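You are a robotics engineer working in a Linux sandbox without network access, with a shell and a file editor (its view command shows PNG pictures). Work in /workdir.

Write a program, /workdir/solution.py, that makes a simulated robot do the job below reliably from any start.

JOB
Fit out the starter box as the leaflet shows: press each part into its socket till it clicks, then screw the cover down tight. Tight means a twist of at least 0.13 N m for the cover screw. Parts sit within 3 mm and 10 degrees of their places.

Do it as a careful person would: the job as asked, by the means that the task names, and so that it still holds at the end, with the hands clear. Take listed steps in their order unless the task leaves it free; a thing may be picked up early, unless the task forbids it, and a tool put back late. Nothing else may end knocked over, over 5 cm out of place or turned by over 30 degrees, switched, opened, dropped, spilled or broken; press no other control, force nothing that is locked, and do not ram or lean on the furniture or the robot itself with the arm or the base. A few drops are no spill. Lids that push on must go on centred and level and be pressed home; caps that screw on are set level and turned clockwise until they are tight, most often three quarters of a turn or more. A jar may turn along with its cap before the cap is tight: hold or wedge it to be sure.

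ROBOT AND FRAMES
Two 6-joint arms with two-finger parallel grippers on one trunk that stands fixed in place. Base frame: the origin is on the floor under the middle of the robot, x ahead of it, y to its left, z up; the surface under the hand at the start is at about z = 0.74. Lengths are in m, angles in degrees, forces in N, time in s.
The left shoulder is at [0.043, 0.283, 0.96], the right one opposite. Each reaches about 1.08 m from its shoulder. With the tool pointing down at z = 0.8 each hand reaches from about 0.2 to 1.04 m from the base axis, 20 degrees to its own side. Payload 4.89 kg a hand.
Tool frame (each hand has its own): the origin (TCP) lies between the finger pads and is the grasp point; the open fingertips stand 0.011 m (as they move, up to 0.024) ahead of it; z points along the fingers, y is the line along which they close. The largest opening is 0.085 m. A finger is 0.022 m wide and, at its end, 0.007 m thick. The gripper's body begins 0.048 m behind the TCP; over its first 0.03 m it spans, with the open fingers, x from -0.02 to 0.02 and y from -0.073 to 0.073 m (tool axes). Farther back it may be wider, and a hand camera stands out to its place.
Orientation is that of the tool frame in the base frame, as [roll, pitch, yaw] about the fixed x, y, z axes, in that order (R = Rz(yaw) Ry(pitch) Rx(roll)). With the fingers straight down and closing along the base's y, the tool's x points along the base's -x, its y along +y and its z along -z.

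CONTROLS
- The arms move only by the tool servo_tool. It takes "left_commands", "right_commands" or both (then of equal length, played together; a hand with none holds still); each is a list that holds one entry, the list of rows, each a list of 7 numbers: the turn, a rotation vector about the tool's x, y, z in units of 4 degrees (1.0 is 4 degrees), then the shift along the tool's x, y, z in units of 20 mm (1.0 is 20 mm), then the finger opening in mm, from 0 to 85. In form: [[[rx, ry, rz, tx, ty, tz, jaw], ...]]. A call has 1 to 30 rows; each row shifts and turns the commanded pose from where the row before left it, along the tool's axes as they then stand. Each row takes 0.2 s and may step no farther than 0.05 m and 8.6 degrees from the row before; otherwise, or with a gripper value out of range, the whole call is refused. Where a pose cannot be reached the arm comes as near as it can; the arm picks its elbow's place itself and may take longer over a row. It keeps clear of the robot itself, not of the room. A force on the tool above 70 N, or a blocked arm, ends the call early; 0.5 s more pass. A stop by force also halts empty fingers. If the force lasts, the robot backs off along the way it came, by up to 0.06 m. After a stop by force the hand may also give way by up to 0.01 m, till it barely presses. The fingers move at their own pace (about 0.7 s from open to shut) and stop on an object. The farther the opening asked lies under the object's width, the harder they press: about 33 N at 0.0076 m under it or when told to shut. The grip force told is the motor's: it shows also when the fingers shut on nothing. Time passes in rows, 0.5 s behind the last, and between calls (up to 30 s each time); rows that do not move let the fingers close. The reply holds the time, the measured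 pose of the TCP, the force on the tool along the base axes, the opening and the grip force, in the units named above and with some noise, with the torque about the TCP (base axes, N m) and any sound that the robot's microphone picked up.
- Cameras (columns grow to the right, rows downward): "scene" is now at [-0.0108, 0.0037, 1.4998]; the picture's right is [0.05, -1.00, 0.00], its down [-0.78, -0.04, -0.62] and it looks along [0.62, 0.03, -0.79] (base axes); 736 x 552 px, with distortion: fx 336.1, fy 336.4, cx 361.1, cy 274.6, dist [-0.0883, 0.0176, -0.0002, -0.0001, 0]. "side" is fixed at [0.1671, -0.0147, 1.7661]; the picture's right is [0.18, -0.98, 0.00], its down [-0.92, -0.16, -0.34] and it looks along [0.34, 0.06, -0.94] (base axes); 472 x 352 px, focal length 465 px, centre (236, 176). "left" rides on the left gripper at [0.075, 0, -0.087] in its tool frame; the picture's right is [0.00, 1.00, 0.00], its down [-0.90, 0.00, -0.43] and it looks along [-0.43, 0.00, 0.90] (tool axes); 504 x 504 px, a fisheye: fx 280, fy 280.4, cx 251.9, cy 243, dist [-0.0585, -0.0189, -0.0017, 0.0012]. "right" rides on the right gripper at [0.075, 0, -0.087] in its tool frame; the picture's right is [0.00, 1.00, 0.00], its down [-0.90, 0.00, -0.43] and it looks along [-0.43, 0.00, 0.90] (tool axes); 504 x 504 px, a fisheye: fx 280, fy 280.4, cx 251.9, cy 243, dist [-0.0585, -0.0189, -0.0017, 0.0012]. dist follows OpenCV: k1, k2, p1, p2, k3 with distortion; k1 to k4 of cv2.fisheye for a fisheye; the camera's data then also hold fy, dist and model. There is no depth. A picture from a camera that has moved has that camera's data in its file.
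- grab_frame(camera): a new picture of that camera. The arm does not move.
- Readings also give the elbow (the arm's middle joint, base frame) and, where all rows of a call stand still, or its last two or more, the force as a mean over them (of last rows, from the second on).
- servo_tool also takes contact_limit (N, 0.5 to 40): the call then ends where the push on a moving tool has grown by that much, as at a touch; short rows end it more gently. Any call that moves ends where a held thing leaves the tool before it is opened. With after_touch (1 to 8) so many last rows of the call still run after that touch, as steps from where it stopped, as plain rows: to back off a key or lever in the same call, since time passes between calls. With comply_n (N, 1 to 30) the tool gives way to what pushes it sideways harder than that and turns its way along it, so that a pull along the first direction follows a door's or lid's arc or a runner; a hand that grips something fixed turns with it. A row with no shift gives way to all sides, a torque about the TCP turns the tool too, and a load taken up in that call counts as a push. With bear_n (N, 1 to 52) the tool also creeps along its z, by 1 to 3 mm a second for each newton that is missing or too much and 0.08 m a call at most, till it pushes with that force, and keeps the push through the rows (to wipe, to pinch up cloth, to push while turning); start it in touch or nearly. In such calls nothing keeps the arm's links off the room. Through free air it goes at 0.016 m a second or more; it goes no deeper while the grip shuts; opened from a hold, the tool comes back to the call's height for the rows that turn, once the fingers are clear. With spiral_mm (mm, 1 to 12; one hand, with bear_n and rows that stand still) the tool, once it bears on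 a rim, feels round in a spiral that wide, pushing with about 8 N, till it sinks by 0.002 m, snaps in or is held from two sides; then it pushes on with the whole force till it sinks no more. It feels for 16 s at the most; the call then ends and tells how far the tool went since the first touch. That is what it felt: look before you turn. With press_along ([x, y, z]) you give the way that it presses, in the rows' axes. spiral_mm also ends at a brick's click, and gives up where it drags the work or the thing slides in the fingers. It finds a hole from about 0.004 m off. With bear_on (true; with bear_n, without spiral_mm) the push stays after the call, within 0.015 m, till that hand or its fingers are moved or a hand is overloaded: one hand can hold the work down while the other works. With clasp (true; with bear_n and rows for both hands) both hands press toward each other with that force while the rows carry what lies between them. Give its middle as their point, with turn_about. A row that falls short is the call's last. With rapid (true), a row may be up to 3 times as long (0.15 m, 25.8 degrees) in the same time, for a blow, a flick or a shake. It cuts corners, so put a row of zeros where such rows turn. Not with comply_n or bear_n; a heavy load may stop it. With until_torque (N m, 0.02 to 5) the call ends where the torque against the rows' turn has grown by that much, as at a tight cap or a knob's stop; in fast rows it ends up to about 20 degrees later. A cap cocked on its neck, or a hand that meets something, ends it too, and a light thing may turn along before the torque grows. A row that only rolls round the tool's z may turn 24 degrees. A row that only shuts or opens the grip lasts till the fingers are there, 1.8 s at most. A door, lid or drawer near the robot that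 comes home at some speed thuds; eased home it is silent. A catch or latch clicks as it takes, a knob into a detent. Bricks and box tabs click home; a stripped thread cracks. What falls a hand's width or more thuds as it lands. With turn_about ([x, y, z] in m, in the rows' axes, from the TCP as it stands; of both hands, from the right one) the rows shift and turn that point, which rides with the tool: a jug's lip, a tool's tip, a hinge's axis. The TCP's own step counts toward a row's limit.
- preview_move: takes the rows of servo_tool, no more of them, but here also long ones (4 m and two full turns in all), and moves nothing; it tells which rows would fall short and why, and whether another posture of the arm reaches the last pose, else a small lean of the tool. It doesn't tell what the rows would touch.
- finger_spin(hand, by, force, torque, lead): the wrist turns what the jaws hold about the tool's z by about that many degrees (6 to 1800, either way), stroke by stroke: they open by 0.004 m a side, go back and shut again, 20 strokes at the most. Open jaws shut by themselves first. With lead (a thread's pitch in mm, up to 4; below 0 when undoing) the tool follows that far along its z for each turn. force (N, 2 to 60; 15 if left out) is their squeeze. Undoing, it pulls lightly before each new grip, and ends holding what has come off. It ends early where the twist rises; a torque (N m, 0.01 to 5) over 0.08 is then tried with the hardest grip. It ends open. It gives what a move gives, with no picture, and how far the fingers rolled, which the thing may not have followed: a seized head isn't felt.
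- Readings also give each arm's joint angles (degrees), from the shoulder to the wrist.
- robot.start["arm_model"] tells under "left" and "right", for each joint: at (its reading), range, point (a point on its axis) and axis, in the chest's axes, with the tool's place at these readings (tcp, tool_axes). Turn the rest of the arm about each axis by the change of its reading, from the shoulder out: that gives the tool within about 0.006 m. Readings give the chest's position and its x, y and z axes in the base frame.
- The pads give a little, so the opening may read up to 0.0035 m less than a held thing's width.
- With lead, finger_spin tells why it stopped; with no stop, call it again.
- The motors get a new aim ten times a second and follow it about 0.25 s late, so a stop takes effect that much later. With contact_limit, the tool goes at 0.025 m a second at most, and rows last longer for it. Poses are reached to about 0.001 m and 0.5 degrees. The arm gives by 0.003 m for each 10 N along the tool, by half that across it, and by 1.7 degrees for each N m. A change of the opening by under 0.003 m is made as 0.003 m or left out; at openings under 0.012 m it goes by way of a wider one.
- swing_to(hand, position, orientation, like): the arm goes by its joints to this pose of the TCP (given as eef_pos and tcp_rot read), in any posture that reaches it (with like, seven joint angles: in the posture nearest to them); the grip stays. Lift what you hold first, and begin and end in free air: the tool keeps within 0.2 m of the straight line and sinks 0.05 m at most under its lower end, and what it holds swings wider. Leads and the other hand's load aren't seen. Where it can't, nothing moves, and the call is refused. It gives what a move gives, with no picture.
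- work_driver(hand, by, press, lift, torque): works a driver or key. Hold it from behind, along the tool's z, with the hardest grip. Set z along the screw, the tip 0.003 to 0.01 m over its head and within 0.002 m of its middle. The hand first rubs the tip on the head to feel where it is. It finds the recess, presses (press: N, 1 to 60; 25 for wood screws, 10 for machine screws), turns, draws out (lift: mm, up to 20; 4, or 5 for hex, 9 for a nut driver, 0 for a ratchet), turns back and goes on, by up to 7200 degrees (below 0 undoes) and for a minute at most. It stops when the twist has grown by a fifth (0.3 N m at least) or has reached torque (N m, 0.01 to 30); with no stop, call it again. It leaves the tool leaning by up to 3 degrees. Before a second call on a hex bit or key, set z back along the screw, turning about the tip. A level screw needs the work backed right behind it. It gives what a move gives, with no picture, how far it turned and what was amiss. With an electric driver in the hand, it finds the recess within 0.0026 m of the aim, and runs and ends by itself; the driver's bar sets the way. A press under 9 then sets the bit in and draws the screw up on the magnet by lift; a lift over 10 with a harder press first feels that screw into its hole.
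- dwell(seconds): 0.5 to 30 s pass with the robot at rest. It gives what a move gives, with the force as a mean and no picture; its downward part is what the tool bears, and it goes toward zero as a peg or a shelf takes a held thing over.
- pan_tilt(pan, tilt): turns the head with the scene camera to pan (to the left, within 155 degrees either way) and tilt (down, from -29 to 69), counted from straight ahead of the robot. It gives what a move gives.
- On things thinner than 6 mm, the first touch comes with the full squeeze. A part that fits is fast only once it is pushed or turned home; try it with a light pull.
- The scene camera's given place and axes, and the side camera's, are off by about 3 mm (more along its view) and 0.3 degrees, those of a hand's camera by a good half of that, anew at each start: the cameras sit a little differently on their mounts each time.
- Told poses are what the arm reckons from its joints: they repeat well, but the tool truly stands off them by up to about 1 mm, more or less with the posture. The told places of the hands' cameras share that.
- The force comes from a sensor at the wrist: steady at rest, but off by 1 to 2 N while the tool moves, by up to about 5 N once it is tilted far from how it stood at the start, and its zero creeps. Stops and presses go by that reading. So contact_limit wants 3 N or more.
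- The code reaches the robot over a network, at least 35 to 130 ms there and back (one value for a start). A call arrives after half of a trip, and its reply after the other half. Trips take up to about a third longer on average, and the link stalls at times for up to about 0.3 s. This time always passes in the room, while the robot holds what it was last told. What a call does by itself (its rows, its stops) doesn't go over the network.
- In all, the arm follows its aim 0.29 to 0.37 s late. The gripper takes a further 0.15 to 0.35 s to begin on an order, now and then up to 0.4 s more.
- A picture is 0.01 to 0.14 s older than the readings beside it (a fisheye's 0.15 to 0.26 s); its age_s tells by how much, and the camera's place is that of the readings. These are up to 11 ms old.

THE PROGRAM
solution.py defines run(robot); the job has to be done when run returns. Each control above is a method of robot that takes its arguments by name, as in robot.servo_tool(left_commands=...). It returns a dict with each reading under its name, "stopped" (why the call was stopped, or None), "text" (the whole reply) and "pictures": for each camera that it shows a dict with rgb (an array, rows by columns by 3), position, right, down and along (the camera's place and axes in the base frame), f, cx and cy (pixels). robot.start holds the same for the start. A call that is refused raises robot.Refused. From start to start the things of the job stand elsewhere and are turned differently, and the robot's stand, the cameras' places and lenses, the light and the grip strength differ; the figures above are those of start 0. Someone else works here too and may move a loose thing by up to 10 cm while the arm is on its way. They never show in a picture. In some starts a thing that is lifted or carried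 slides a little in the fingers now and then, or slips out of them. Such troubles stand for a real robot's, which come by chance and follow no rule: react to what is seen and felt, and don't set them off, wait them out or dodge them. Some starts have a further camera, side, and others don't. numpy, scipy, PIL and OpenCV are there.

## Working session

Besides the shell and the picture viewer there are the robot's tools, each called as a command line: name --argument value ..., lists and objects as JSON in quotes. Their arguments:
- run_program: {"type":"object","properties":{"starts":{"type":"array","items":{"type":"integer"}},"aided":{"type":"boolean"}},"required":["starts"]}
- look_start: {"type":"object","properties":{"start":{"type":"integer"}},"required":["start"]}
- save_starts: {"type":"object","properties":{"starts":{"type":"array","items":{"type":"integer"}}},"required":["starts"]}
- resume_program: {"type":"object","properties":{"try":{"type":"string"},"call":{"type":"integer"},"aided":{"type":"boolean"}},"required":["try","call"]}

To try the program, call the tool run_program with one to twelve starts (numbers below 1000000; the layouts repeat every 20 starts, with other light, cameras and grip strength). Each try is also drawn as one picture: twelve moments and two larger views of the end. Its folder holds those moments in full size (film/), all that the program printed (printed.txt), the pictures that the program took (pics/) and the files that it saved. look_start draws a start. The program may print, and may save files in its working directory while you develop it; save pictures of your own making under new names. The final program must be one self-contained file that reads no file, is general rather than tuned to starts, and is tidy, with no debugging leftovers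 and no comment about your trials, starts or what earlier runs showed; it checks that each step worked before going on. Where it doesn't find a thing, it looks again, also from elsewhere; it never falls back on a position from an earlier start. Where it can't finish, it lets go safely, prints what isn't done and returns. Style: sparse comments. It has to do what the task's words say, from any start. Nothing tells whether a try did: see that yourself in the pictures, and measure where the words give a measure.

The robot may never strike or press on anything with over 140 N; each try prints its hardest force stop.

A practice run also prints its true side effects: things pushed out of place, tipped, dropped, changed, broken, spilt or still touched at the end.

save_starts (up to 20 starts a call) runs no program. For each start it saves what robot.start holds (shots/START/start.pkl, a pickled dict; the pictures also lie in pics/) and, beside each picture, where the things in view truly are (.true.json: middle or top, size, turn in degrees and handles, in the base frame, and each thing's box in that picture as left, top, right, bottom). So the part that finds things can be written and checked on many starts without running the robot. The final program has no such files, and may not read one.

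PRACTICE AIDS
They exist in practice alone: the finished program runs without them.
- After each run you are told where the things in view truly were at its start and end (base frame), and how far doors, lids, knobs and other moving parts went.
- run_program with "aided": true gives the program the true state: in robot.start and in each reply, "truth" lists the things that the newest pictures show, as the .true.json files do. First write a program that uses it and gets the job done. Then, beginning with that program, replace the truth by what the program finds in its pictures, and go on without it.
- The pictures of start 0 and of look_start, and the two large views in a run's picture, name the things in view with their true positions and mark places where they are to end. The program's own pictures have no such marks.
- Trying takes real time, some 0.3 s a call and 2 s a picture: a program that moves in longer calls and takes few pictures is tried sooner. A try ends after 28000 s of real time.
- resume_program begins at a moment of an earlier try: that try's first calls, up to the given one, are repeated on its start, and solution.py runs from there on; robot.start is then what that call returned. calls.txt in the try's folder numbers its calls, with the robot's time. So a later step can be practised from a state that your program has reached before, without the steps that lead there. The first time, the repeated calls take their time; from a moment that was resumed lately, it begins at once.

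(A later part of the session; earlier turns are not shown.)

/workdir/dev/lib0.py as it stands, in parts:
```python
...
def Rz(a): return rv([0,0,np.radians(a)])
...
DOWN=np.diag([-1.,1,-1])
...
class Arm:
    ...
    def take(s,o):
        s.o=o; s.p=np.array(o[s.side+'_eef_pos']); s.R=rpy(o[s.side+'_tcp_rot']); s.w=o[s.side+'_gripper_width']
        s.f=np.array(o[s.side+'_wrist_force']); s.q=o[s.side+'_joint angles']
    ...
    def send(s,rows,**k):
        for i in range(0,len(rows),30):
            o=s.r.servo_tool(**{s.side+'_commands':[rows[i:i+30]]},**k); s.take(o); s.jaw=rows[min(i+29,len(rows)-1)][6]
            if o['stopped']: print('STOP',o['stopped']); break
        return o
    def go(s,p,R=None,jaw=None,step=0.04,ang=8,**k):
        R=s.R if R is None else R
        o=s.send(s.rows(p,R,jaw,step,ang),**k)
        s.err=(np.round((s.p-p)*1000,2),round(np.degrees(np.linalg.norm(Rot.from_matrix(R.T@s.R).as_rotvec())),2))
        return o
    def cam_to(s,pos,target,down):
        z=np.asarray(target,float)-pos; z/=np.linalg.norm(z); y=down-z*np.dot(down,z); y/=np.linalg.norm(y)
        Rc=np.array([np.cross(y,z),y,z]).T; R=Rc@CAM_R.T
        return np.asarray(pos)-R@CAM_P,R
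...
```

```bash
cd /workdir; cat > dev/cam.py <<'E'
import numpy as np, cv2
from scipy.spatial.transform import Rotation as Rot
def rv(v): return Rot.from_rotvec(v).as_matrix()
def camR(p):
    R=np.array([p['right'],p['down'],p['along']]).T
    u,_,vt=np.linalg.svd(R); return u@vt
def proj(p,X,cal=np.zeros(6)):
    R=camR(p); c=np.asarray(p['position'])+R@cal[:3]; R=R@rv(cal[3:])
    Y=(np.asarray(X)-c)@R
    r=np.hypot(Y[...,0],Y[...,1])+1e-12
    if p.get('model')=='fisheye':
        t=np.arctan2(r,Y[...,2]); k=p['dist']; t2=t*t
        s=t*(1+t2*(k[0]+t2*(k[1]+t2*(k[2]+t2*k[3]))))/r
    else:
        k=p.get('dist',[0,0,0,0,0]); r2=(r/Y[...,2])**2; s=(1+r2*(k[0]+r2*k[1]))/Y[...,2]
    return np.stack([p['cx']+p['f']*s*Y[...,0],p['cy']+p.get('fy',p['f'])*s*Y[...,1]],-1)
def ortho(p,c,w,h,res,cal=np.zeros(6)):
    # up = +x, right = -y
    u=(np.arange(int(w/res))-int(w/res)/2+.5)*res; v=(np.arange(int(h/res))-int(h/res)/2+.5)*res
    X=np.stack(np.broadcast_arrays(c[0]-v[:,None],c[1]-u[None,:],c[2]),-1)
    m=proj(p,X,cal).astype(np.float32)
    return cv2.remap(p['rgb'],m[...,0],m[...,1],cv2.INTER_CUBIC)
def look(p,c,size,n,cal=np.zeros(6),up=(0,0,1)):
    z=np.asarray(c)-p['position']; z/=np.linalg.norm(z); x=np.cross(z,up); x/=np.linalg.norm(x); y=np.cross(z,x)
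    u=(np.arange(n)-n/2+.5)*size/n
    X=c+u[None,:,None]*x+u[:,None,None]*y
    m=proj(p,X,cal).astype(np.float32)
    return cv2.remap(p['rgb'],m[...,0],m[...,1],cv2.INTER_CUBIC)
E
python3 - <<'E'
import sys; sys.path.insert(0,'dev')
from cam import *
import pickle
P=pickle.load(open('runs/003_start2/e2.pkl','rb'))
T={t['name']:t for t in P[0]['truth']}
import json
for f in ('scene','right'):
    T.update({t['name']:t for t in json.load(open(f'shots/2/pics/000_{f}.true.json'))['things']})
ims=[look(p,np.array(T[p['tag']]['centre']),0.075 if 'jumper' not in p['tag'] else 0.05,300) for p in P[12:]]
g=np.vstack([np.hstack(ims[i*6:i*6+6]) for i in range(4)])
g=(255*(g/255.)**0.7).astype(np.uint8)
cv2.imwrite('tmp/a.png',g[...,::-1])
for p in P[:12]:
    print(np.round(p['tR'].T@(p['position']-p['tp'])*1000,1), np.round(Rot.from_matrix(p['tR'].T@camR(p)).as_euler('xyz',degrees=True),2),p['chest'][0])
E
```

```text
[ 75.6  -0.4 -87.4] [-2.556e+01  6.000e-02  8.997e+01] [-0.0002, 0.0, 0.9599]
[ 75.   -0.3 -87.2] [-2.545e+01  8.000e-02  9.004e+01] [-0.0002, 0.0, 0.9599]
[ 75.1   0.3 -87.5] [-25.43  -0.13  90.05] [-0.0002, 0.0, 0.9599]
[ 75.1   0.  -87.4] [-25.46   0.13  89.96] [0.0, 0.0, 0.9599]
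[ 74.8  -0.2 -87.6] [-2.542e+01  5.000e-02  9.001e+01] [-0.0002, -0.0001, 0.9599]
[ 74.5  -0.1 -87.6] [-2.533e+01 -1.000e-02  8.999e+01] [-0.0001, 0.0, 0.9599]
[ 75.1  -0.3 -87.2] [-2.553e+01  3.000e-02  8.991e+01] [-0.0001, 0.0, 0.9599]
[ 74.8  -0.1 -87.7] [-2.534e+01 -8.000e-02  8.997e+01] [-0.0001, 0.0, 0.9599]
[ 75.1  -0.3 -86.8] [-2.560e+01 -1.000e-02  8.998e+01] [-0.0002, 0.0, 0.9599]
[ 75.8   0.1 -87.2] [-25.57   0.1   90.02] [-0.0001, 0.0, 0.9599]
[ 74.7   0.  -87.4] [-25.36   0.13  89.95] [-0.0001, 0.0, 0.9599]
[ 75.4  -0.  -86.9] [-2.568e+01  5.000e-02  8.999e+01] [-0.0002, 0.0, 0.9599]
```

View /workdir/tmp/a.png

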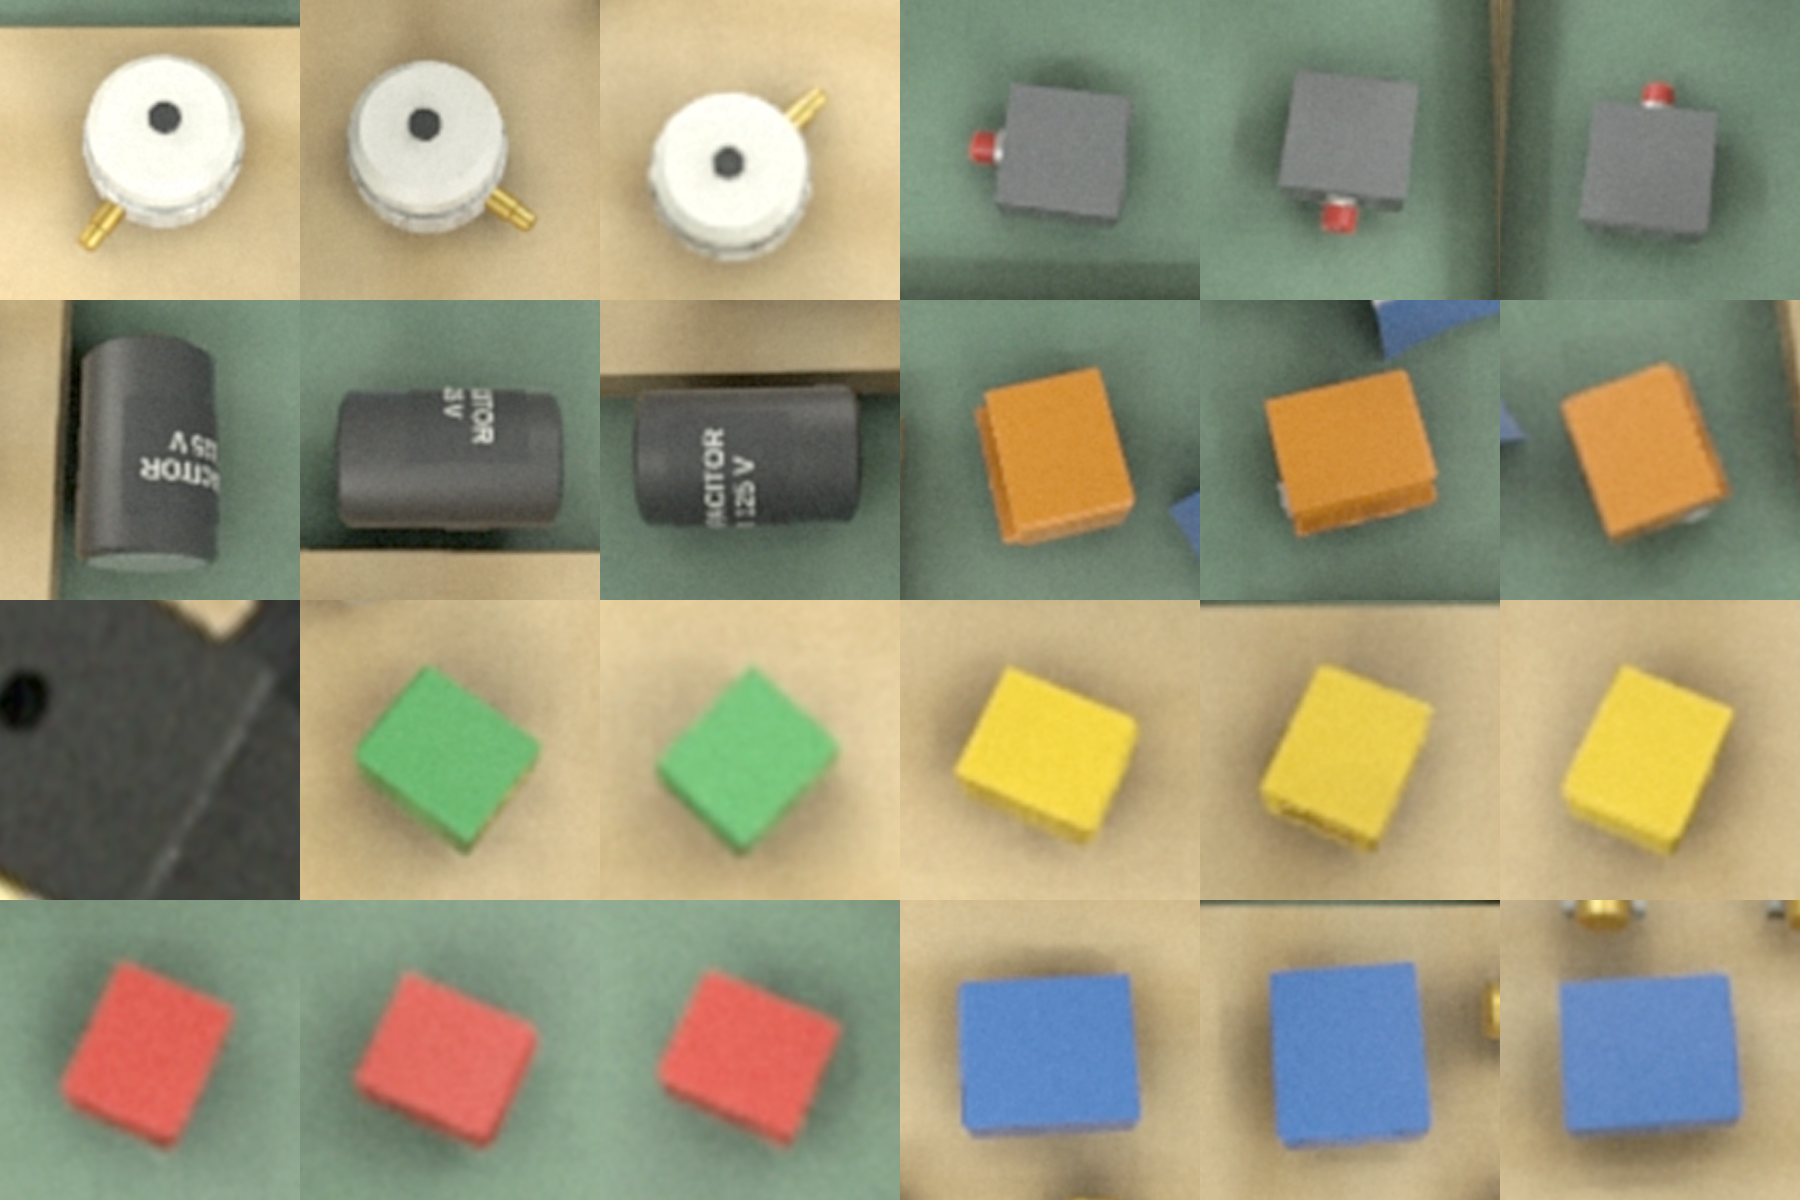

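```bash
cd /workdir; cat > dev/ba.py <<'E'
import sys; sys.path.insert(0,'dev')
from cam import *
import pickle
from scipy.optimize import least_squares
P=pickle.load(open('runs/003_start2/e2.pkl','rb'))
for p in P[22:27]: print(p['tag'],p['tp'],p['q'],np.round(Rot.from_matrix(p['tR']).as_euler('xyz',degrees=True)))
c=np.array([0.595,-0.005,0.765])
ims=[ortho(p,c,0.26,0.17,0.0004) for p in P[:12]]
cv2.imwrite('tmp/a.png',np.vstack([np.hstack(ims[i*3:i*3+3]) for i in range(4)])[...,::-1])
E
python3 dev/ba.py; sed -n 80,100p runs/003_start2/calls.txt | tr '\n' ';'
```

```text
start relay [ 0.7276 -0.393   0.8149] [-14.7, 36.3, 0.0, 92.9, 125.1, 75.2, 74.7] [180. -15.  90.]
start relay [ 0.7271 -0.3954  0.8792] [-10.0, 27.0, 0.0, 103.0, 145.0, 88.5, 175.1] [-180.  -15.   -5.]
green jumper [ 0.726  -0.3962  0.8803] [-10.0, 26.8, 0.0, 103.1, 145.0, 88.7, 175.5] [-180.  -15.   -5.]
green jumper [ 0.587  -0.2234  0.8156] [0.0, 24.1, 0.0, 115.6, 139.6, 75.0, 90.0] [-180.  -15.   90.]
green jumper [ 0.5875 -0.2257  0.8788] [5.6, 15.5, 0.0, 120.7, 151.2, 88.2, 175.0] [-179.  -15.   11.]
80 106.4 s servo_tool;81 107.5 s servo_tool;82 107.5 s grab_frame;83 108.7 s servo_tool;84 111.7 s servo_tool;85 112.8 s servo_tool;86 112.9 s grab_frame;87 114.0 s servo_tool;88 117.3 s servo_tool;89 118.2 s servo_tool;90 118.3 s grab_frame;91 119.2 s servo_tool;92 120.0 s servo_tool;93 120.9 s servo_tool;94 121.0 s grab_frame;95 121.9 s servo_tool;96 125.0 s servo_tool;97 126.1 s servo_tool;98 126.2 s grab_frame;99 127.3 s servo_tool;100 130.2 s servo_tool;
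```

View /workdir/tmp/a.png

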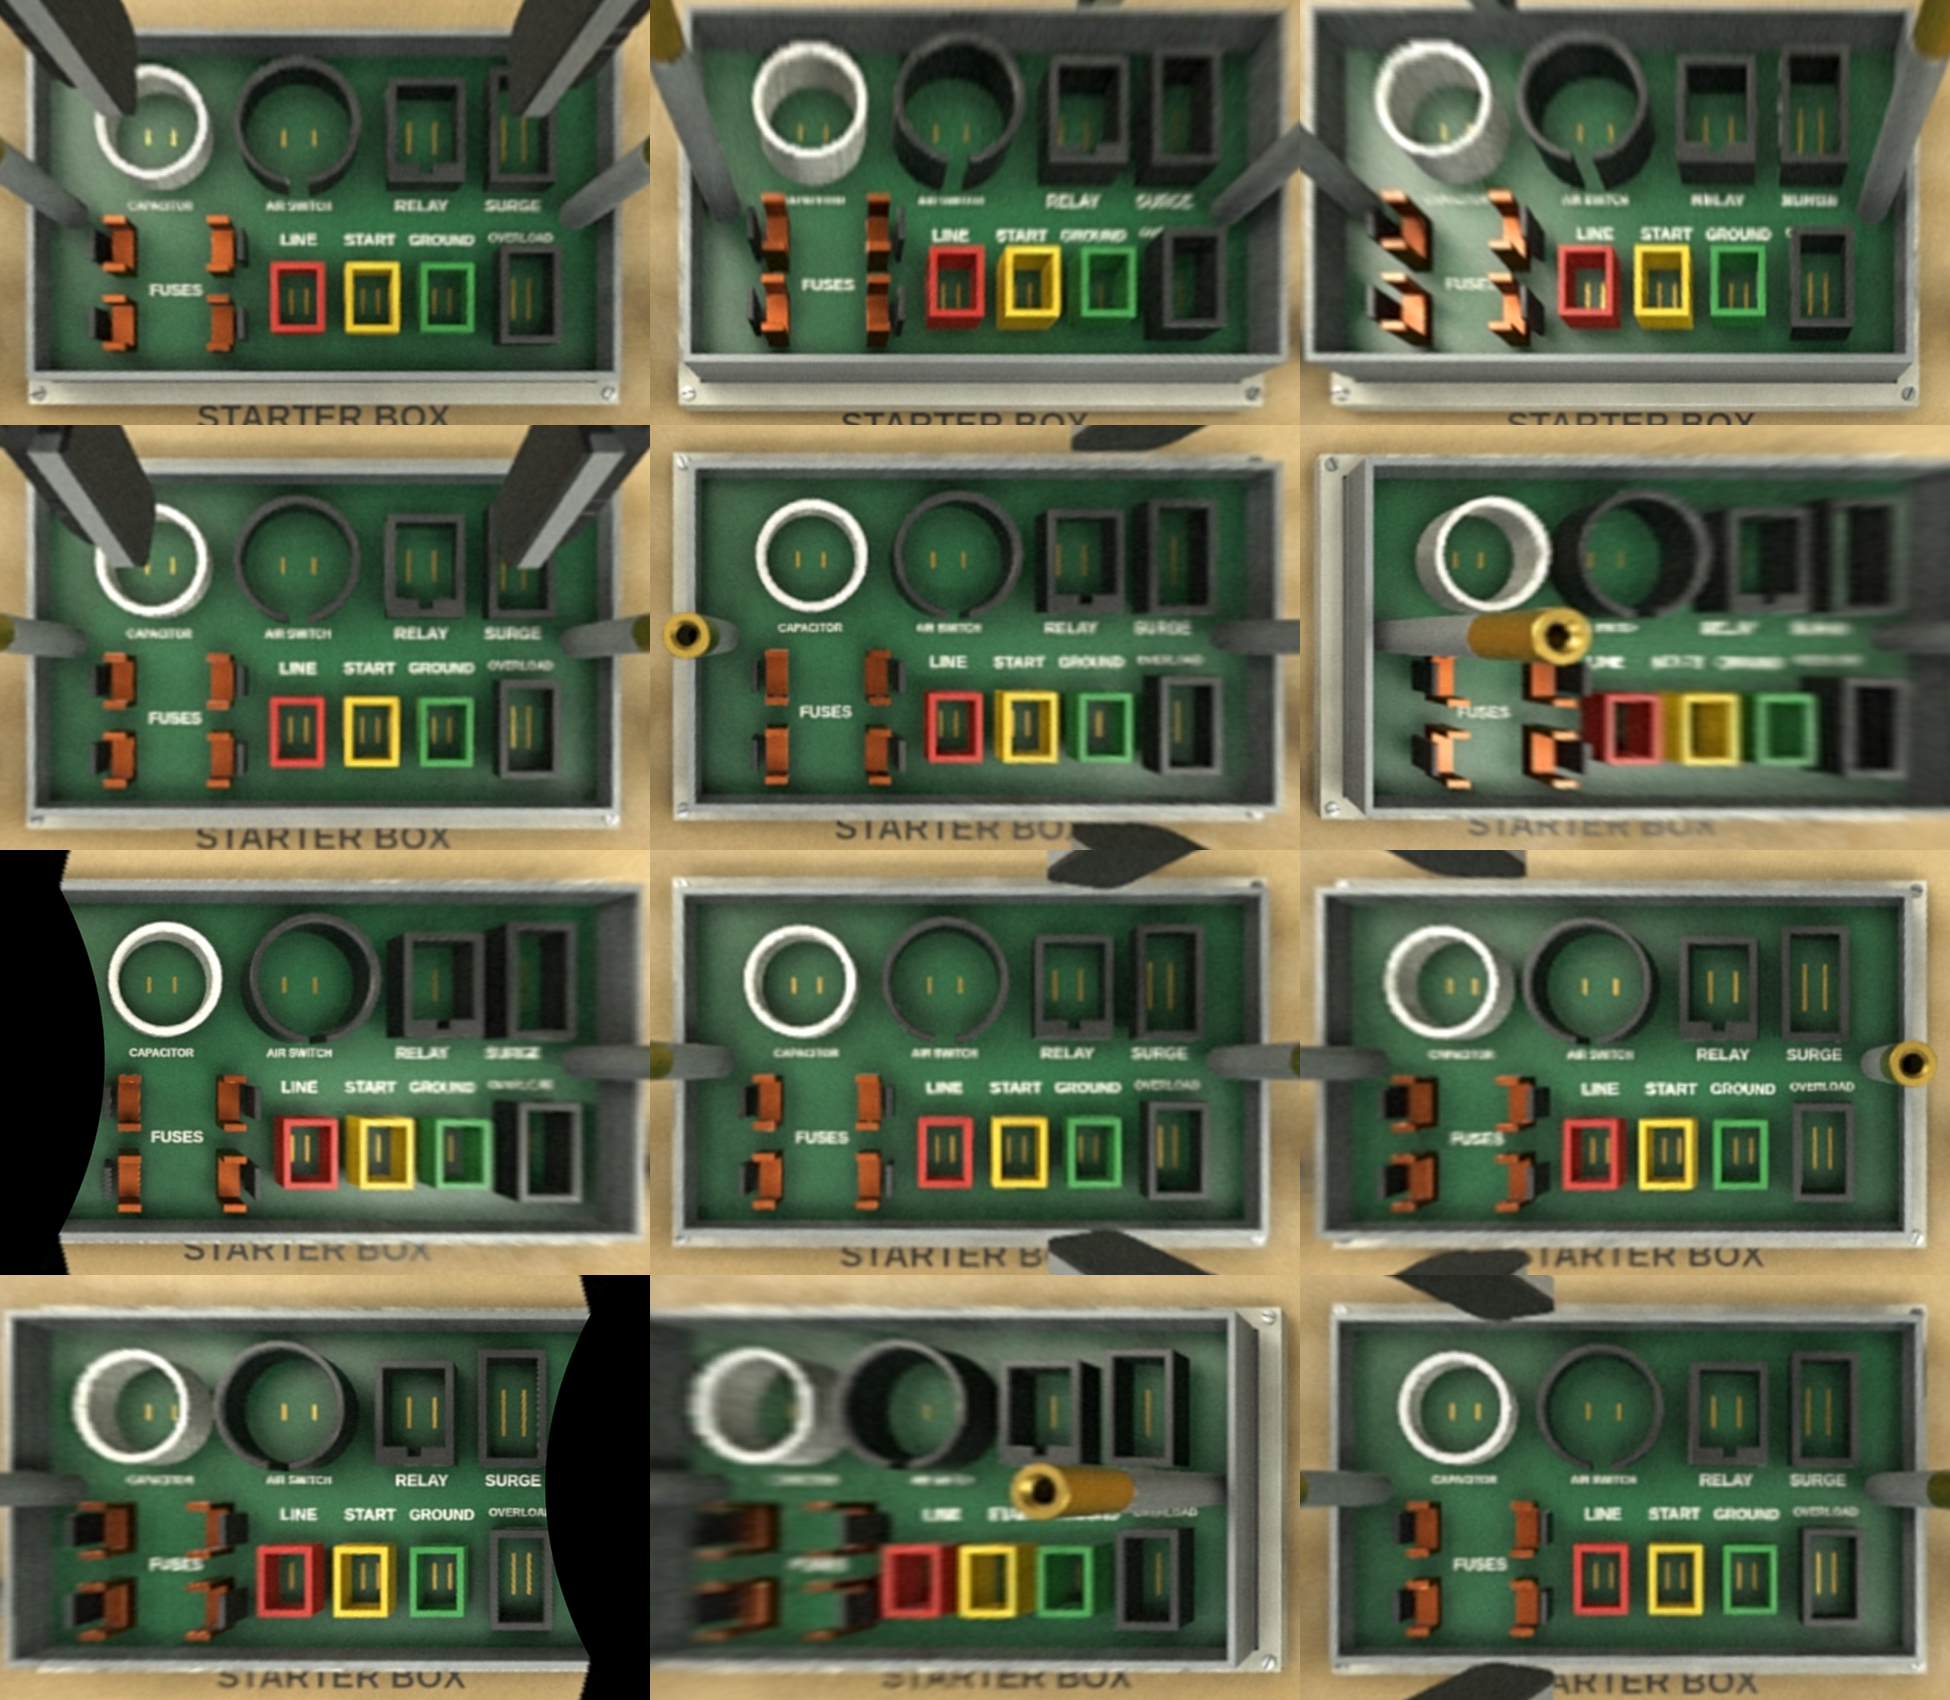

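```bash
cd /workdir; cat > dev/ba.py <<'E'
import sys; sys.path.insert(0,'dev')
from cam import *
import pickle
from scipy.optimize import least_squares
P=pickle.load(open('runs/003_start2/e2.pkl','rb'))[:12]
c=np.array([0.595,-0.005,0.765])
def px(u,v,z): return np.array([c[0]-(v-212)*0.0004,c[1]-(u-325)*0.0004,z])
pts=[px(175,290,.765),px(298,240,.765),px(372,240,.765),px(442,240,.765),px(420,206,.765),px(513,206,.765),px(158,206,.765),px(298,206,.765),px(38,393,.761),px(608,393,.761),px(240,420,.757),px(400,420,.757),px(158,138,.765),px(298,138,.765)]
pts=np.array(pts); cal=np.zeros(6)
def g(im): return cv2.cvtColor(im,cv2.COLOR_RGB2GRAY).astype(np.float32)
res=0.0002
for it in range(4):
    obs=[]
    for j,X in enumerate(pts):
        w,h=(0.02,0.007) if j not in(8,9) else (0.007,0.007)
        if j>11: w,h=0.016,0.01
        if it==0: tm=g(ortho(P[3 if j not in(6,12) else 7],X,w,h,res,cal))
        else: tm=np.median([g(ortho(P[i],X,w,h,res,cal)) for i in good[j]],0).astype(np.float32)
        for i,p in enumerate(P):
            m=0.008 if it==0 else 0.003
            im=g(ortho(p,X,w+m,h+m,res,cal))
            r=cv2.matchTemplate(im,tm,cv2.TM_CCOEFF_NORMED); _,mx,_,(u,v)=cv2.minMaxLoc(r)
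            if mx>0.75 and 0<u<r.shape[1]-1 and 0<v<r.shape[0]-1:
                du=.5*(r[v,u-1]-r[v,u+1])/(r[v,u-1]-2*mx+r[v,u+1]); dv=.5*(r[v-1,u]-r[v+1,u])/(r[v-1,u]-2*mx+r[v+1,u])
                Y=X+[-(v+dv-(r.shape[0]-1)/2)*res,-(u+du-(r.shape[1]-1)/2)*res,0]
                obs.append((i,j,proj(p,Y,cal)))
    def f(x):
        Q=x[6:].reshape(-1,3)
        return np.concatenate([proj(P[i],Q[j],x[:6])-uv for i,j,uv in obs]+[x[:3]/0.01,(Q-pts).ravel()/0.05])
    s=least_squares(f,np.r_[cal,pts.ravel()],loss='soft_l1',f_scale=0.4,x_scale=1e-3)
    cal=s.x[:6]; pts=s.x[6:].reshape(-1,3); r=s.fun[:2*len(obs)].reshape(-1,2)
    good={j:[i for (i,jj,_),e in zip(obs,r) if jj==j and np.hypot(*e)<1.5] or [3] for j in range(len(pts))}
    print(len(obs),np.round(cal[:3]*1000,2),np.round(np.degrees(cal[3:]),2),np.median(np.abs(r)))
print(np.round((pts-[0.595,-0.005,0.757])*1000,1))
for i in range(12): print(i,np.round(np.median([e for (ii,j,_),e in zip(obs,r) if ii==i],0),2),end='; ')
np.save('tmp/cal2.npy',cal)
E
python3 dev/ba.py
```

```text
135 [-0.61  2.65  0.33] [ 0.18  0.07 -0.03] 0.1311555178342445
132 [-0.46  2.42  0.41] [ 0.11  0.03 -0.1 ] 0.12055725348639612
134 [-0.47  2.43  0.41] [ 0.11  0.04 -0.1 ] 0.11862131184244618
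134 [-0.48  2.44  0.41] [ 0.11  0.04 -0.1 ] 0.11780084947729108
[[ -28.5   57.9   12.4]
 [  -8.9   10.1   12.4]
 [  -8.9  -18.8   12.3]
 [  -9.   -46.1   12.3]
 [   4.2  -37.5   12.3]
 [   4.2  -73.8   12.3]
 [   2.    63.4   12.2]
 [   4.3   10.2   12.3]
 [ -68.9  109.4    9.7]
 [ -68.9 -109.5   10.4]
 [ -81.6   33.4    0.5]
 [ -81.1  -30.5    0.5]
 [  28.6   63.3   12.4]
 [  31.2   10.2   12.1]]
0 [0.25 0.33]; 1 [-0.17 -0.08]; 2 [ 0.   -0.12]; 3 [-0.01  0.08]; 4 [-0.18 -0.05]; 5 [-0.09 -0.08]; 6 [0.01 0.04]; 7 [0.11 0.02]; 8 [ 0.17 -0.07]; 9 [-0.01  0.05]; 10 [-0.12  0.13]; 11 [ 0.02 -0.16]; 
```

```bash
cd /workdir; cat > dev/sweep.py <<'E'
import sys; sys.path.insert(0,'dev')
from cam import *
import pickle
P=pickle.load(open('runs/003_start2/e2.pkl','rb'))[:12]
cal=np.load('tmp/cal2.npy')
O=np.array([0.595,-0.005,0.757])
def med(x,y,z,w,h,res,idx=range(12)):
    return np.array([ortho(P[i],O+np.array([x,y,z])/1000,w/1000,h/1000,res/1000,cal) for i in idx]).astype(np.float32)
if __name__=='__main__':
    # edge-sharpness of the mean over views against height
    for n,x,y,w,h in [('red',-31,10,26,32),('yel',-31,-18,26,32),('grn',-31,-46,26,32),('brk',-30,-74,26,42),('cap',30,63,46,46),('air',31,10,52,52),('rel',31,-37,34,44),('srg',31,-74,28,48),('clip',-28,58,60,60),('postL',0,100,20,20),('postR',0,-100,20,20),('wall',-62,0,100,14)]:
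        zs=np.arange(14,80,1.); s=[]
        for z in zs:
            m=med(x,y,z,w,h,0.3).mean(0); s.append((cv2.Sobel(m,-1,1,0)**2+cv2.Sobel(m,-1,0,1)**2).mean())
        s=np.array(s); k=[i for i in range(1,len(s)-1) if s[i]>s[i-1] and s[i]>s[i+1]]
        print(n,[(round(zs[i]+.5*(s[i-1]-s[i+1])/(s[i-1]-2*s[i]+s[i+1]),1),int(s[i])) for i in k])
E
python3 dev/sweep.py | sed 's/np.float[0-9]*//g'
```

```text
red [((20.0), 3586), ((30.6), 806), ((34.8), 784), ((37.9), 666), ((41.1), 633), ((44.9), 526), ((54.0), 582), ((57.1), 578), ((59.0), 608), ((61.8), 565), ((66.4), 643), ((73.8), 745), ((77.9), 645)]
yel [((20.0), 8179), ((31.1), 1736), ((34.0), 1397), ((37.7), 1180), ((41.3), 1063), ((52.8), 900), ((59.2), 797), ((67.2), 751), ((72.2), 867), ((77.3), 660)]
grn [((20.0), 2941), ((34.9), 515), ((37.3), 458), ((41.4), 363), ((42.9), 375), ((45.7), 428), ((48.3), 400), ((53.4), 483), ((58.8), 462), ((62.7), 521), ((65.7), 530), ((68.5), 513), ((70.5), 504), ((74.3), 563), ((76.1), 617)]
brk [((20.7), 1038), ((29.3), 373), ((33.7), 214), ((36.8), 187), ((43.5), 177), ((48.2), 197), ((50.3), 206), ((58.3), 335), ((62.8), 341), ((66.3), 350), ((68.2), 376), ((69.8), 385), ((72.8), 365)]
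cap [((21.9), 6256), ((35.6), 750), ((40.9), 661), ((46.0), 612), ((59.0), 467), ((66.3), 466), ((70.8), 447), ((76.8), 402)]
air [((22.5), 385), ((38.9), 297), ((46.6), 292), ((53.5), 299), ((56.7), 308), ((60.3), 319), ((66.4), 290), ((69.9), 309), ((74.3), 316)]
rel [((20.9), 576), ((29.1), 124), ((32.3), 142), ((45.9), 236), ((51.4), 244), ((53.5), 230), ((60.2), 250), ((62.8), 254), ((64.9), 257), ((73.7), 277)]
srg [((20.9), 490), ((27.0), 159), ((32.3), 144), ((37.3), 180), ((42.8), 191), ((51.4), 162), ((53.7), 156), ((57.0), 159), ((60.9), 170), ((63.0), 169), ((65.5), 174), ((69.4), 195), ((76.2), 241)]
clip [((15.9), 773), ((23.1), 892), ((32.3), 383), ((35.0), 386), ((37.8), 381), ((43.1), 360), ((45.3), 352), ((47.2), 365), ((51.0), 375), ((53.8), 387), ((59.2), 421), ((62.7), 412), ((65.6), 392), ((71.0), 427), ((73.5), 400), ((76.9), 386)]
postL [((22.4), 541), ((34.7), 184), ((46.1), 249), ((59.8), 555), ((65.5), 490), ((68.2), 576), ((71.8), 1691)]
postR [((22.2), 443), ((47.1), 374), ((57.2), 612), ((61.0), 605), ((63.8), 583), ((66.9), 559), ((71.2), 1186), ((77.9), 304)]
wall [((22.2), 3119), ((30.7), 1372), ((36.6), 654), ((42.9), 416), ((49.2), 484), ((51.2), 518), ((57.2), 465), ((60.5), 353), ((62.6), 340), ((66.0), 378), ((69.1), 394), ((73.8), 326), ((76.7), 285)]
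```

```bash
cd /workdir; cat > dev/s2.py <<'E'
import sys; sys.path.insert(0,'dev')
from sweep import *
res=0.125
im=np.median(med(0,0,21,228,138,res),0)
im=(255*(im/255.)**0.7).astype(np.uint8).copy()
H,W=im.shape[:2]
for y in range(-110,111,10):
    u=int(W/2-y/res); cv2.line(im,(u,0),(u,12),(255,0,255),1); cv2.putText(im,str(y),(u-12,26),0,0.45,(255,0,255),1)
    for x in range(-60,61,10): cv2.circle(im,(u,int(H/2-x/res)),1,(0,255,255),-1)
for x in range(-60,61,10):
    v=int(H/2-x/res); cv2.putText(im,str(x),(2,v+4),0,0.45,(255,0,255),1)
cv2.imwrite('tmp/a.png',im[...,::-1])
E
python3 dev/s2.py
```

```text
(no output)
```

View /workdir/tmp/a.png

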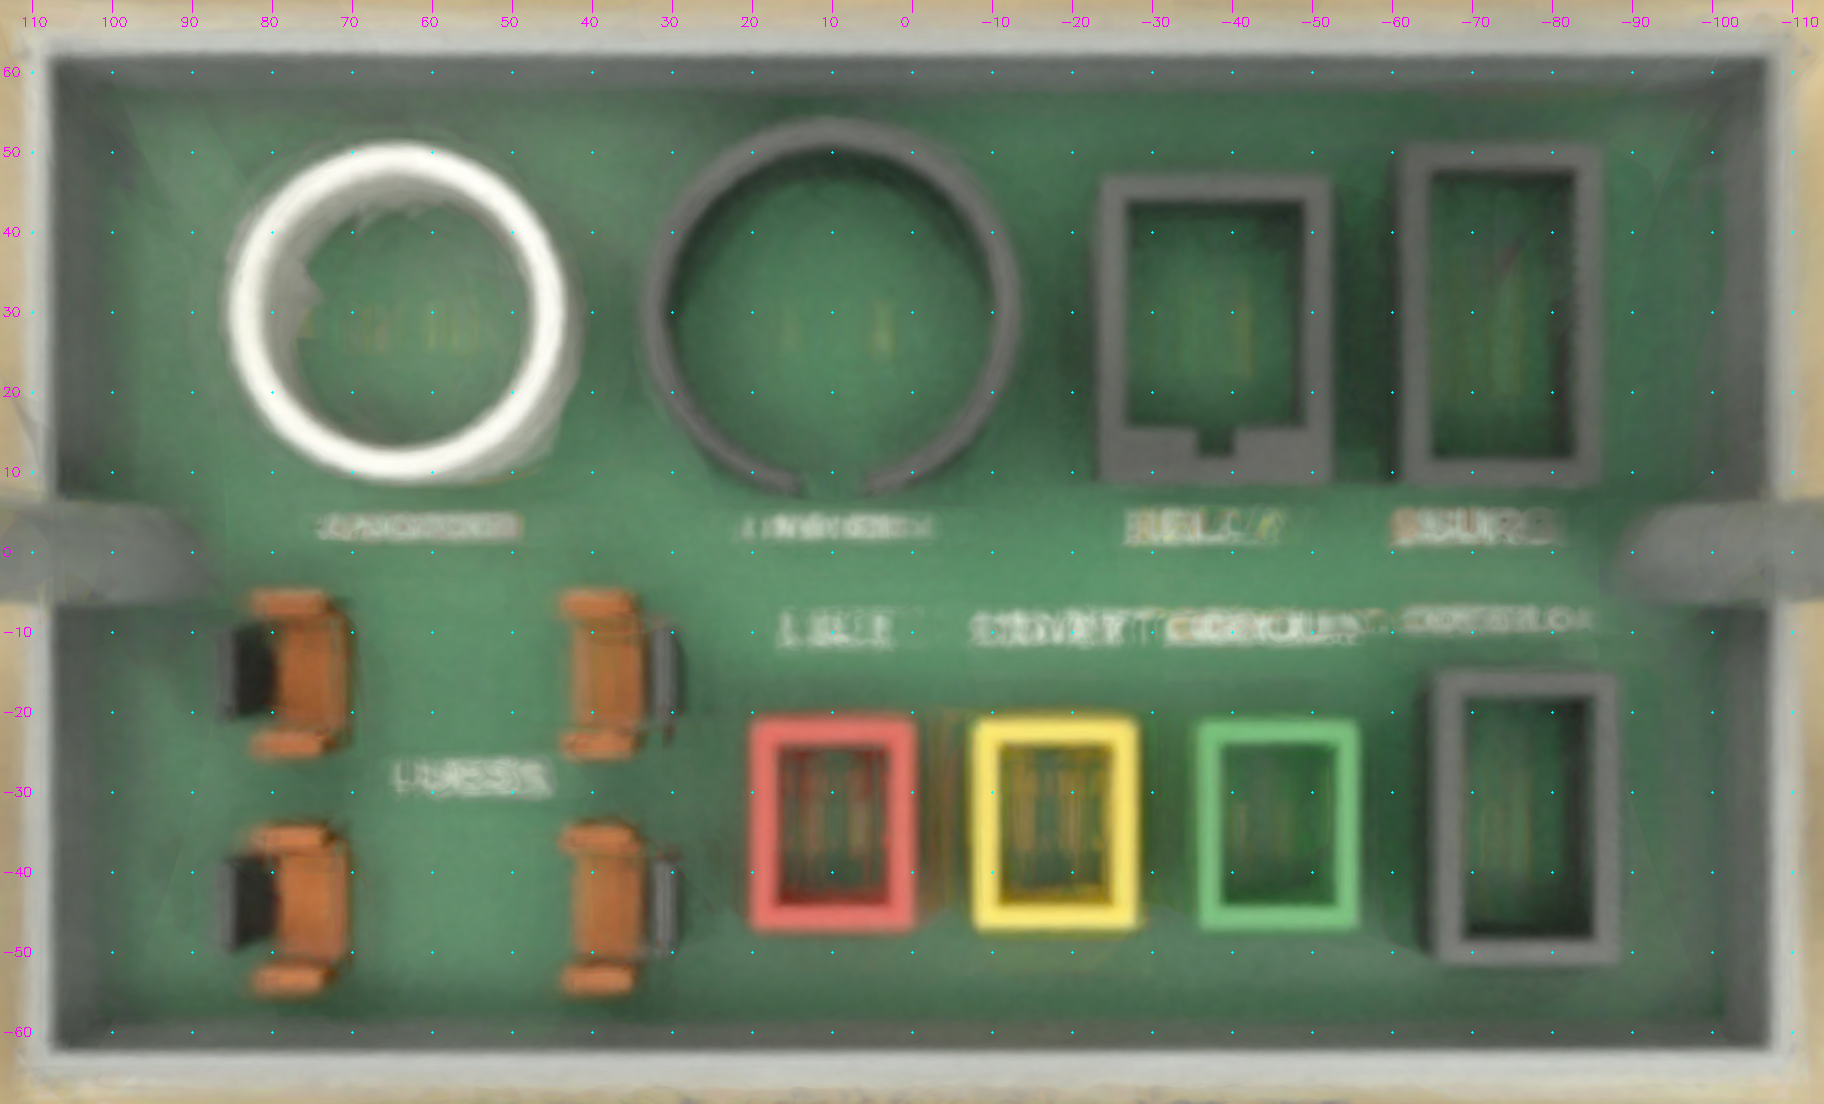

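```bash
cd /workdir
cat > dev/e3.py <<'E'
def run(robot):
    A=Arm(robot,'right'); L=Arm(robot,'left')
    pics=[]
    def shot(tag,cam='left'):
        robot.dwell(seconds=0.5)
        o=robot.dwell(seconds=0.5); A.take(o)
        p=robot.grab_frame(camera=cam)['pictures'][cam]; p['tag']=tag; p['tp']=A.p.copy(); p['tR']=A.R.copy(); p['q']=A.q; p['w']=A.w; pics.append(p)
    A.go([0.45,-0.15,0.95],DOWN)
    for i in range(3):
        print(A.p); A.send([[0,0,0,0,0,0,85]])
    print(A.p)
    p,R=L.cam_to(np.array([0.42,0.13,1.04]),np.array([0.42,-0.15,1.04]),np.array([0,0,1.]))
    p,R=L.cam_to(np.array([0.42,0.13,1.04]),np.array([0.42,-0.15,0.96]),np.array([0,0,1.]))
    L.go(p,R); print(L.err,L.q)
    shot('side85')
    A.go(A.p,jaw=20); A.send([[0,0,0,0,0,0,20]]*3); shot('side20'); shot('own20','right')
    A.go([0.42,-0.15,0.95],Rz(-90)@DOWN); shot('front20')
    A.send([[0,0,0,0,0,0,45]]*3); shot('front45'); shot('own45','right')
    A.send([[0,0,0,0,0,0,85]]*3); shot('front85'); shot('own85','right')
    A.go([0.40,-0.3,0.80],DOWN)
    for j in (85,65,45,30,15,0):
        A.send([[0,0,0,0,0,0,j]]*4)
        A.go([0.40,-0.3,0.772])
        o=A.go([0.40,-0.3,0.742],step=0.002,contact_limit=4)
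        print(j,A.w,A.p,A.f,o['stopped'])
        o=robot.dwell(seconds=0.5); A.take(o); print('   ',A.p,A.f)
        if j==0:
            print(o['text'])
            for i in range(3):
                A.send([[0,0,0,0,0,0.05,j]]); print('   +1',A.p,A.f)
            for i in range(2):
                A.send([[0,0,0,0,0,0.0,j]]); print('   +0',A.p,A.f)
        A.go([0.40,-0.3,0.78]); print(A.err)
    pickle.dump(pics,open('e3.pkl','wb'))
E
cat dev/lib0.py dev/e3.py > solution.py
```

```text
(no output)
```

run_program --starts '[4]'

```text
start 4: the program ran to its end; ended at 86 s after 70 calls; force stops 0; side effects: none; picture: runs/004_start4/film.png
truly, at the start (base frame, m): starter cover middle [0.67, 0.34, 0.798], turned 0.0 degrees; start capacitor middle [0.77, 0.116, 0.774], turned -163.0 degrees; air switch middle [0.683, -0.101, 0.771], turned -167.0 degrees; start relay middle [0.804, -0.268, 0.751], turned -45.0 degrees; surge module middle [0.753, -0.268, 0.758], turned -90.0 degrees; overload breaker middle [0.748, -0.007, 0.765], turned 173.0 degrees; red jumper middle [0.51, -0.094, 0.747], turned -130.0 degrees; yellow jumper middle [0.557, -0.157, 0.764], turned 127.0 degrees; green jumper middle [0.51, -0.039, 0.747], turned 38.0 degrees; cartridge fuse middle [0.67, -0.167, 0.768], turned 0.0 degrees; cartridge fuse middle [0.67, -0.221, 0.768], turned 0.0 degrees; cover screw middle [0.598, 0.242, 0.772], turned -90.0 degrees; cover screw middle [0.598, -0.06, 0.772], turned -90.0 degrees; shop towel middle [0.746, -0.432, 0.756], its own corners [[0.772, -0.454, 0.741], [0.806, -0.365, 0.772], [0.766, -0.325, 0.741], [0.647, -0.539, 0.741]], 27% lying open; starter base middle [0.645, 0.095, 0.793], turned -90.0 degrees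; starter kit board middle [0.67, 0.095, 0.755], turned -90.0 degrees
truly, at the end (base frame, m): starter cover middle [0.67, 0.34, 0.798], turned 0.0 degrees; start capacitor middle [0.77, 0.116, 0.774], turned -163.0 degrees; air switch middle [0.683, -0.101, 0.771], turned -167.0 degrees; start relay middle [0.804, -0.268, 0.751], turned -45.0 degrees; surge module middle [0.753, -0.268, 0.758], turned -90.0 degrees; overload breaker middle [0.748, -0.007, 0.765], turned 173.0 degrees; red jumper middle [0.51, -0.094, 0.747], turned -130.0 degrees; yellow jumper middle [0.557, -0.157, 0.764], turned 127.0 degrees; green jumper middle [0.51, -0.039, 0.747], turned 38.0 degrees; cartridge fuse middle [0.67, -0.167, 0.768], turned 0.0 degrees; cartridge fuse middle [0.67, -0.221, 0.768], turned 0.0 degrees; cover screw middle [0.598, 0.242, 0.772], turned -90.0 degrees; cover screw middle [0.598, -0.06, 0.772], turned -90.0 degrees; starter base middle [0.645, 0.095, 0.793], turned -90.0 degrees; shop towel middle [0.746, -0.432, 0.756], its own corners [[0.772, -0.454, 0.741], [0.806, -0.365, 0.772], [0.766, -0.325, 0.741], [0.647, -0.539, 0.741]], 27% lying open; starter kit board middle [0.67, 0.095, 0.755], turned -90.0 degrees
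.1]), np.float64(0.1))
STOP stopped in row 7 (right hand): the force on the tool changed by as much as was asked; the commanded pose now lies on the row's line, as far along as the tool got
30 0.0304 [ 0.4008 -0.2999  0.7637] [-0.4  0.5  1. ] stopped in row 7 (right hand): the force on the tool changed by as much as was asked; the commanded pose now lies on the row's line, as far along as the tool got
    [ 0.4008 -0.2999  0.7637] [-0.6  0.6  0.6]
(array([-0.2,  0. , -0.2]), np.float64(0.0))
STOP stopped in row 6 (right hand): the force on the tool changed by as much as was asked; the commanded pose now lies on the row's line, as far along as the tool got
15 0.0152 [ 0.4001 -0.3     0.7643] [0.1 0.5 1.2] stopped in row 6 (right hand): the force on the tool changed by as much as was asked; the commanded pose now lies on the row's line, as far along as the tool got
    [ 0.4    -0.3     0.7643] [-0.1  0.3  1.1]
(array([-0.4,  0.1,  0.1]), np.float64(0.0))
STOP stopped in row 7 (right hand): the force on the tool changed by as much as was asked; the commanded pose now lies on the row's line, as far along as the tool got
0 0.0 [ 0.3998 -0.3002  0.7638] [-0.4  0.3  1. ] stopped in row 7 (right hand): the force on the tool changed by as much as was asked; the commanded pose now lies on the row's line, as far along as the tool got
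    [ 0.3998 -0.3002  0.7638] [-0.3  0.3  0.8]
time: 80.4
left_eef_pos: [0.4199, 0.0148, 1.0385]
left_tcp_rot: [179.8, 48.7, 90.0]
left_wrist_force: [-1.1, -0.3, -1.9]
left_mean force: [-1.12, -0.51, -1.94]
left_ft_torque: [-0.18, -0.12, 0.12]
left_gripper_width: 0.0851
left_finger_force: 0.1
left_joint angles: [13.4, -3.4, 0.0, 126.1, 137.7, 43.1, -70.0]
left_elbow: [0.034, 0.4189, 1.3839]
right_eef_pos: [0.3998, -0.3002, 0.7638]
right_tcp_rot: [179.6, -0.2, 179.8]
right_wrist_force: [-0.3, 0.3, 0.8]
right_mean force: [-0.46, 0.2, 0.88]
right_ft_torque: [-0.08, -0.02, 0.03]
right_gripper_width: 0.0
right_finger_force: 19.7
right_joint angles: [-2.7, 13.3, 0.0, 146.2, 159.3, 89.6, -2.5]
right_elbow: [0.1582, -0.4179, 1.374]
chest position: [-0.0, -0.0, 0.9601]
chest axes: [[1.0, 0.0, 0.0], [0.0, 1.0, 0.0], [0.0, 0.0, 1.0]]
head pan, tilt: [8.6, 47.6]
   +1 [ 0.3998 -0.3002  0.7637] [-1.1  0.2  3.5]
   +1 [ 0.3998 -0.3002  0.7637] [-1.8  0.4  6.8]
   +1 [ 0.3998 -0.3002  0.7637] [-2.4  0.2  9.5]
   +0 [ 0.3998 -0.3002  0.7637] [-2.3  0.3  9.6]
   +0 [ 0.3998 -0.3002  0.7637] [-2.4  0.2  9.5]
(array([-0.3,  0. , -3. ]), np.float64(0.14))
```

```bash
cd /workdir; head -22 runs/004_start4/printed.txt | cut -c1-110; python3 - <<'E'
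import sys; sys.path.insert(0,'dev')
from cam import *
import pickle
P=pickle.load(open('runs/004_start4/e3.pkl','rb'))
D={p['tag']:p for p in P}
def plane(p,ax,off):
    res=0.0005
    u=np.arange(-0.12,0.12,res); v=np.arange(-0.24,0.04,res)
    X=np.zeros((len(v),len(u),3)); X[...,ax]=u[None]; X[...,2]=v[:,None]; X[...,1-ax]=off
    m=proj(p,X@p['tR'].T+p['tp']).astype(np.float32)
    im=cv2.remap(p['rgb'],m[...,0],m[...,1],cv2.INTER_CUBIC); im=(255*(im/255.)**0.55).astype(np.uint8).copy()
    for a in range(-120,121,20):
        for b in range(-240,41,20): cv2.circle(im,(int((a+120)*2),int((b+240)*2)),1,(255,0,0) if a and b else (0,255,255),-1)
    return im
cv2.imwrite('tmp/a.png',np.hstack([plane(D['side20'],0,0),plane(D['front20'],1,0),plane(D['front45'],1,0),plane(D['front85'],1,0)])[...,::-1])
print(D['side20']['tR'].T@(D['side20']['position']-D['side20']['tp']),D['front20']['tR'].T@(D['front20']['position']-D['front20']['tp']))
E
```

```text
[ 0.4499 -0.15    0.9495]
[ 0.4501 -0.1502  0.9496]
[ 0.4501 -0.1502  0.9496]
[ 0.4501 -0.1502  0.9496]
(array([-0.3 , -0.14, -0.04]), np.float64(0.2)) [13.4, -3.5, 0.0, 126.2, 137.7, 43.2, -70.1]
STOP stopped in row 13 (right hand): the force on the tool changed by as much as was asked; the commanded pose
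85 0.0851 [ 0.3994 -0.3     0.7509] [-0.6  1.3  1.8] stopped in row 13 (right hand): the force on the tool cha
    [ 0.3994 -0.3001  0.7509] [-0.7  1.2  1.5]
(array([ 0. , -0.1, -0.4]), np.float64(0.1))
STOP stopped in row 10 (right hand): the force on the tool changed by as much as was asked; the commanded pose
65 0.0652 [ 0.3996 -0.3     0.7578] [-0.1  0.6  0.6] stopped in row 10 (right hand): the force on the tool cha
    [ 0.3996 -0.3     0.7578] [-0.2  0.6  0.8]
(array([-0.3,  0. ,  0.1]), np.float64(0.1))
STOP stopped in row 8 (right hand): the force on the tool changed by as much as was asked; the commanded pose 
45 0.0452 [ 0.4004 -0.2998  0.7618] [-0.3  0.5  1.4] stopped in row 8 (right hand): the force on the tool chan
    [ 0.4004 -0.2998  0.7618] [-0.4  0.7  1.3]
(array([-0.5, -0.1, -0.1]), np.float64(0.1))
STOP stopped in row 7 (right hand): the force on the tool changed by as much as was asked; the commanded pose 
30 0.0304 [ 0.4008 -0.2999  0.7637] [-0.4  0.5  1. ] stopped in row 7 (right hand): the force on the tool chan
    [ 0.4008 -0.2999  0.7637] [-0.6  0.6  0.6]
(array([-0.2,  0. , -0.2]), np.float64(0.0))
STOP stopped in row 6 (right hand): the force on the tool changed by as much as was asked; the commanded pose 
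[ 0.02995361  0.28003693 -0.09103048] [ 0.27979992  0.0004449  -0.08969936]
```

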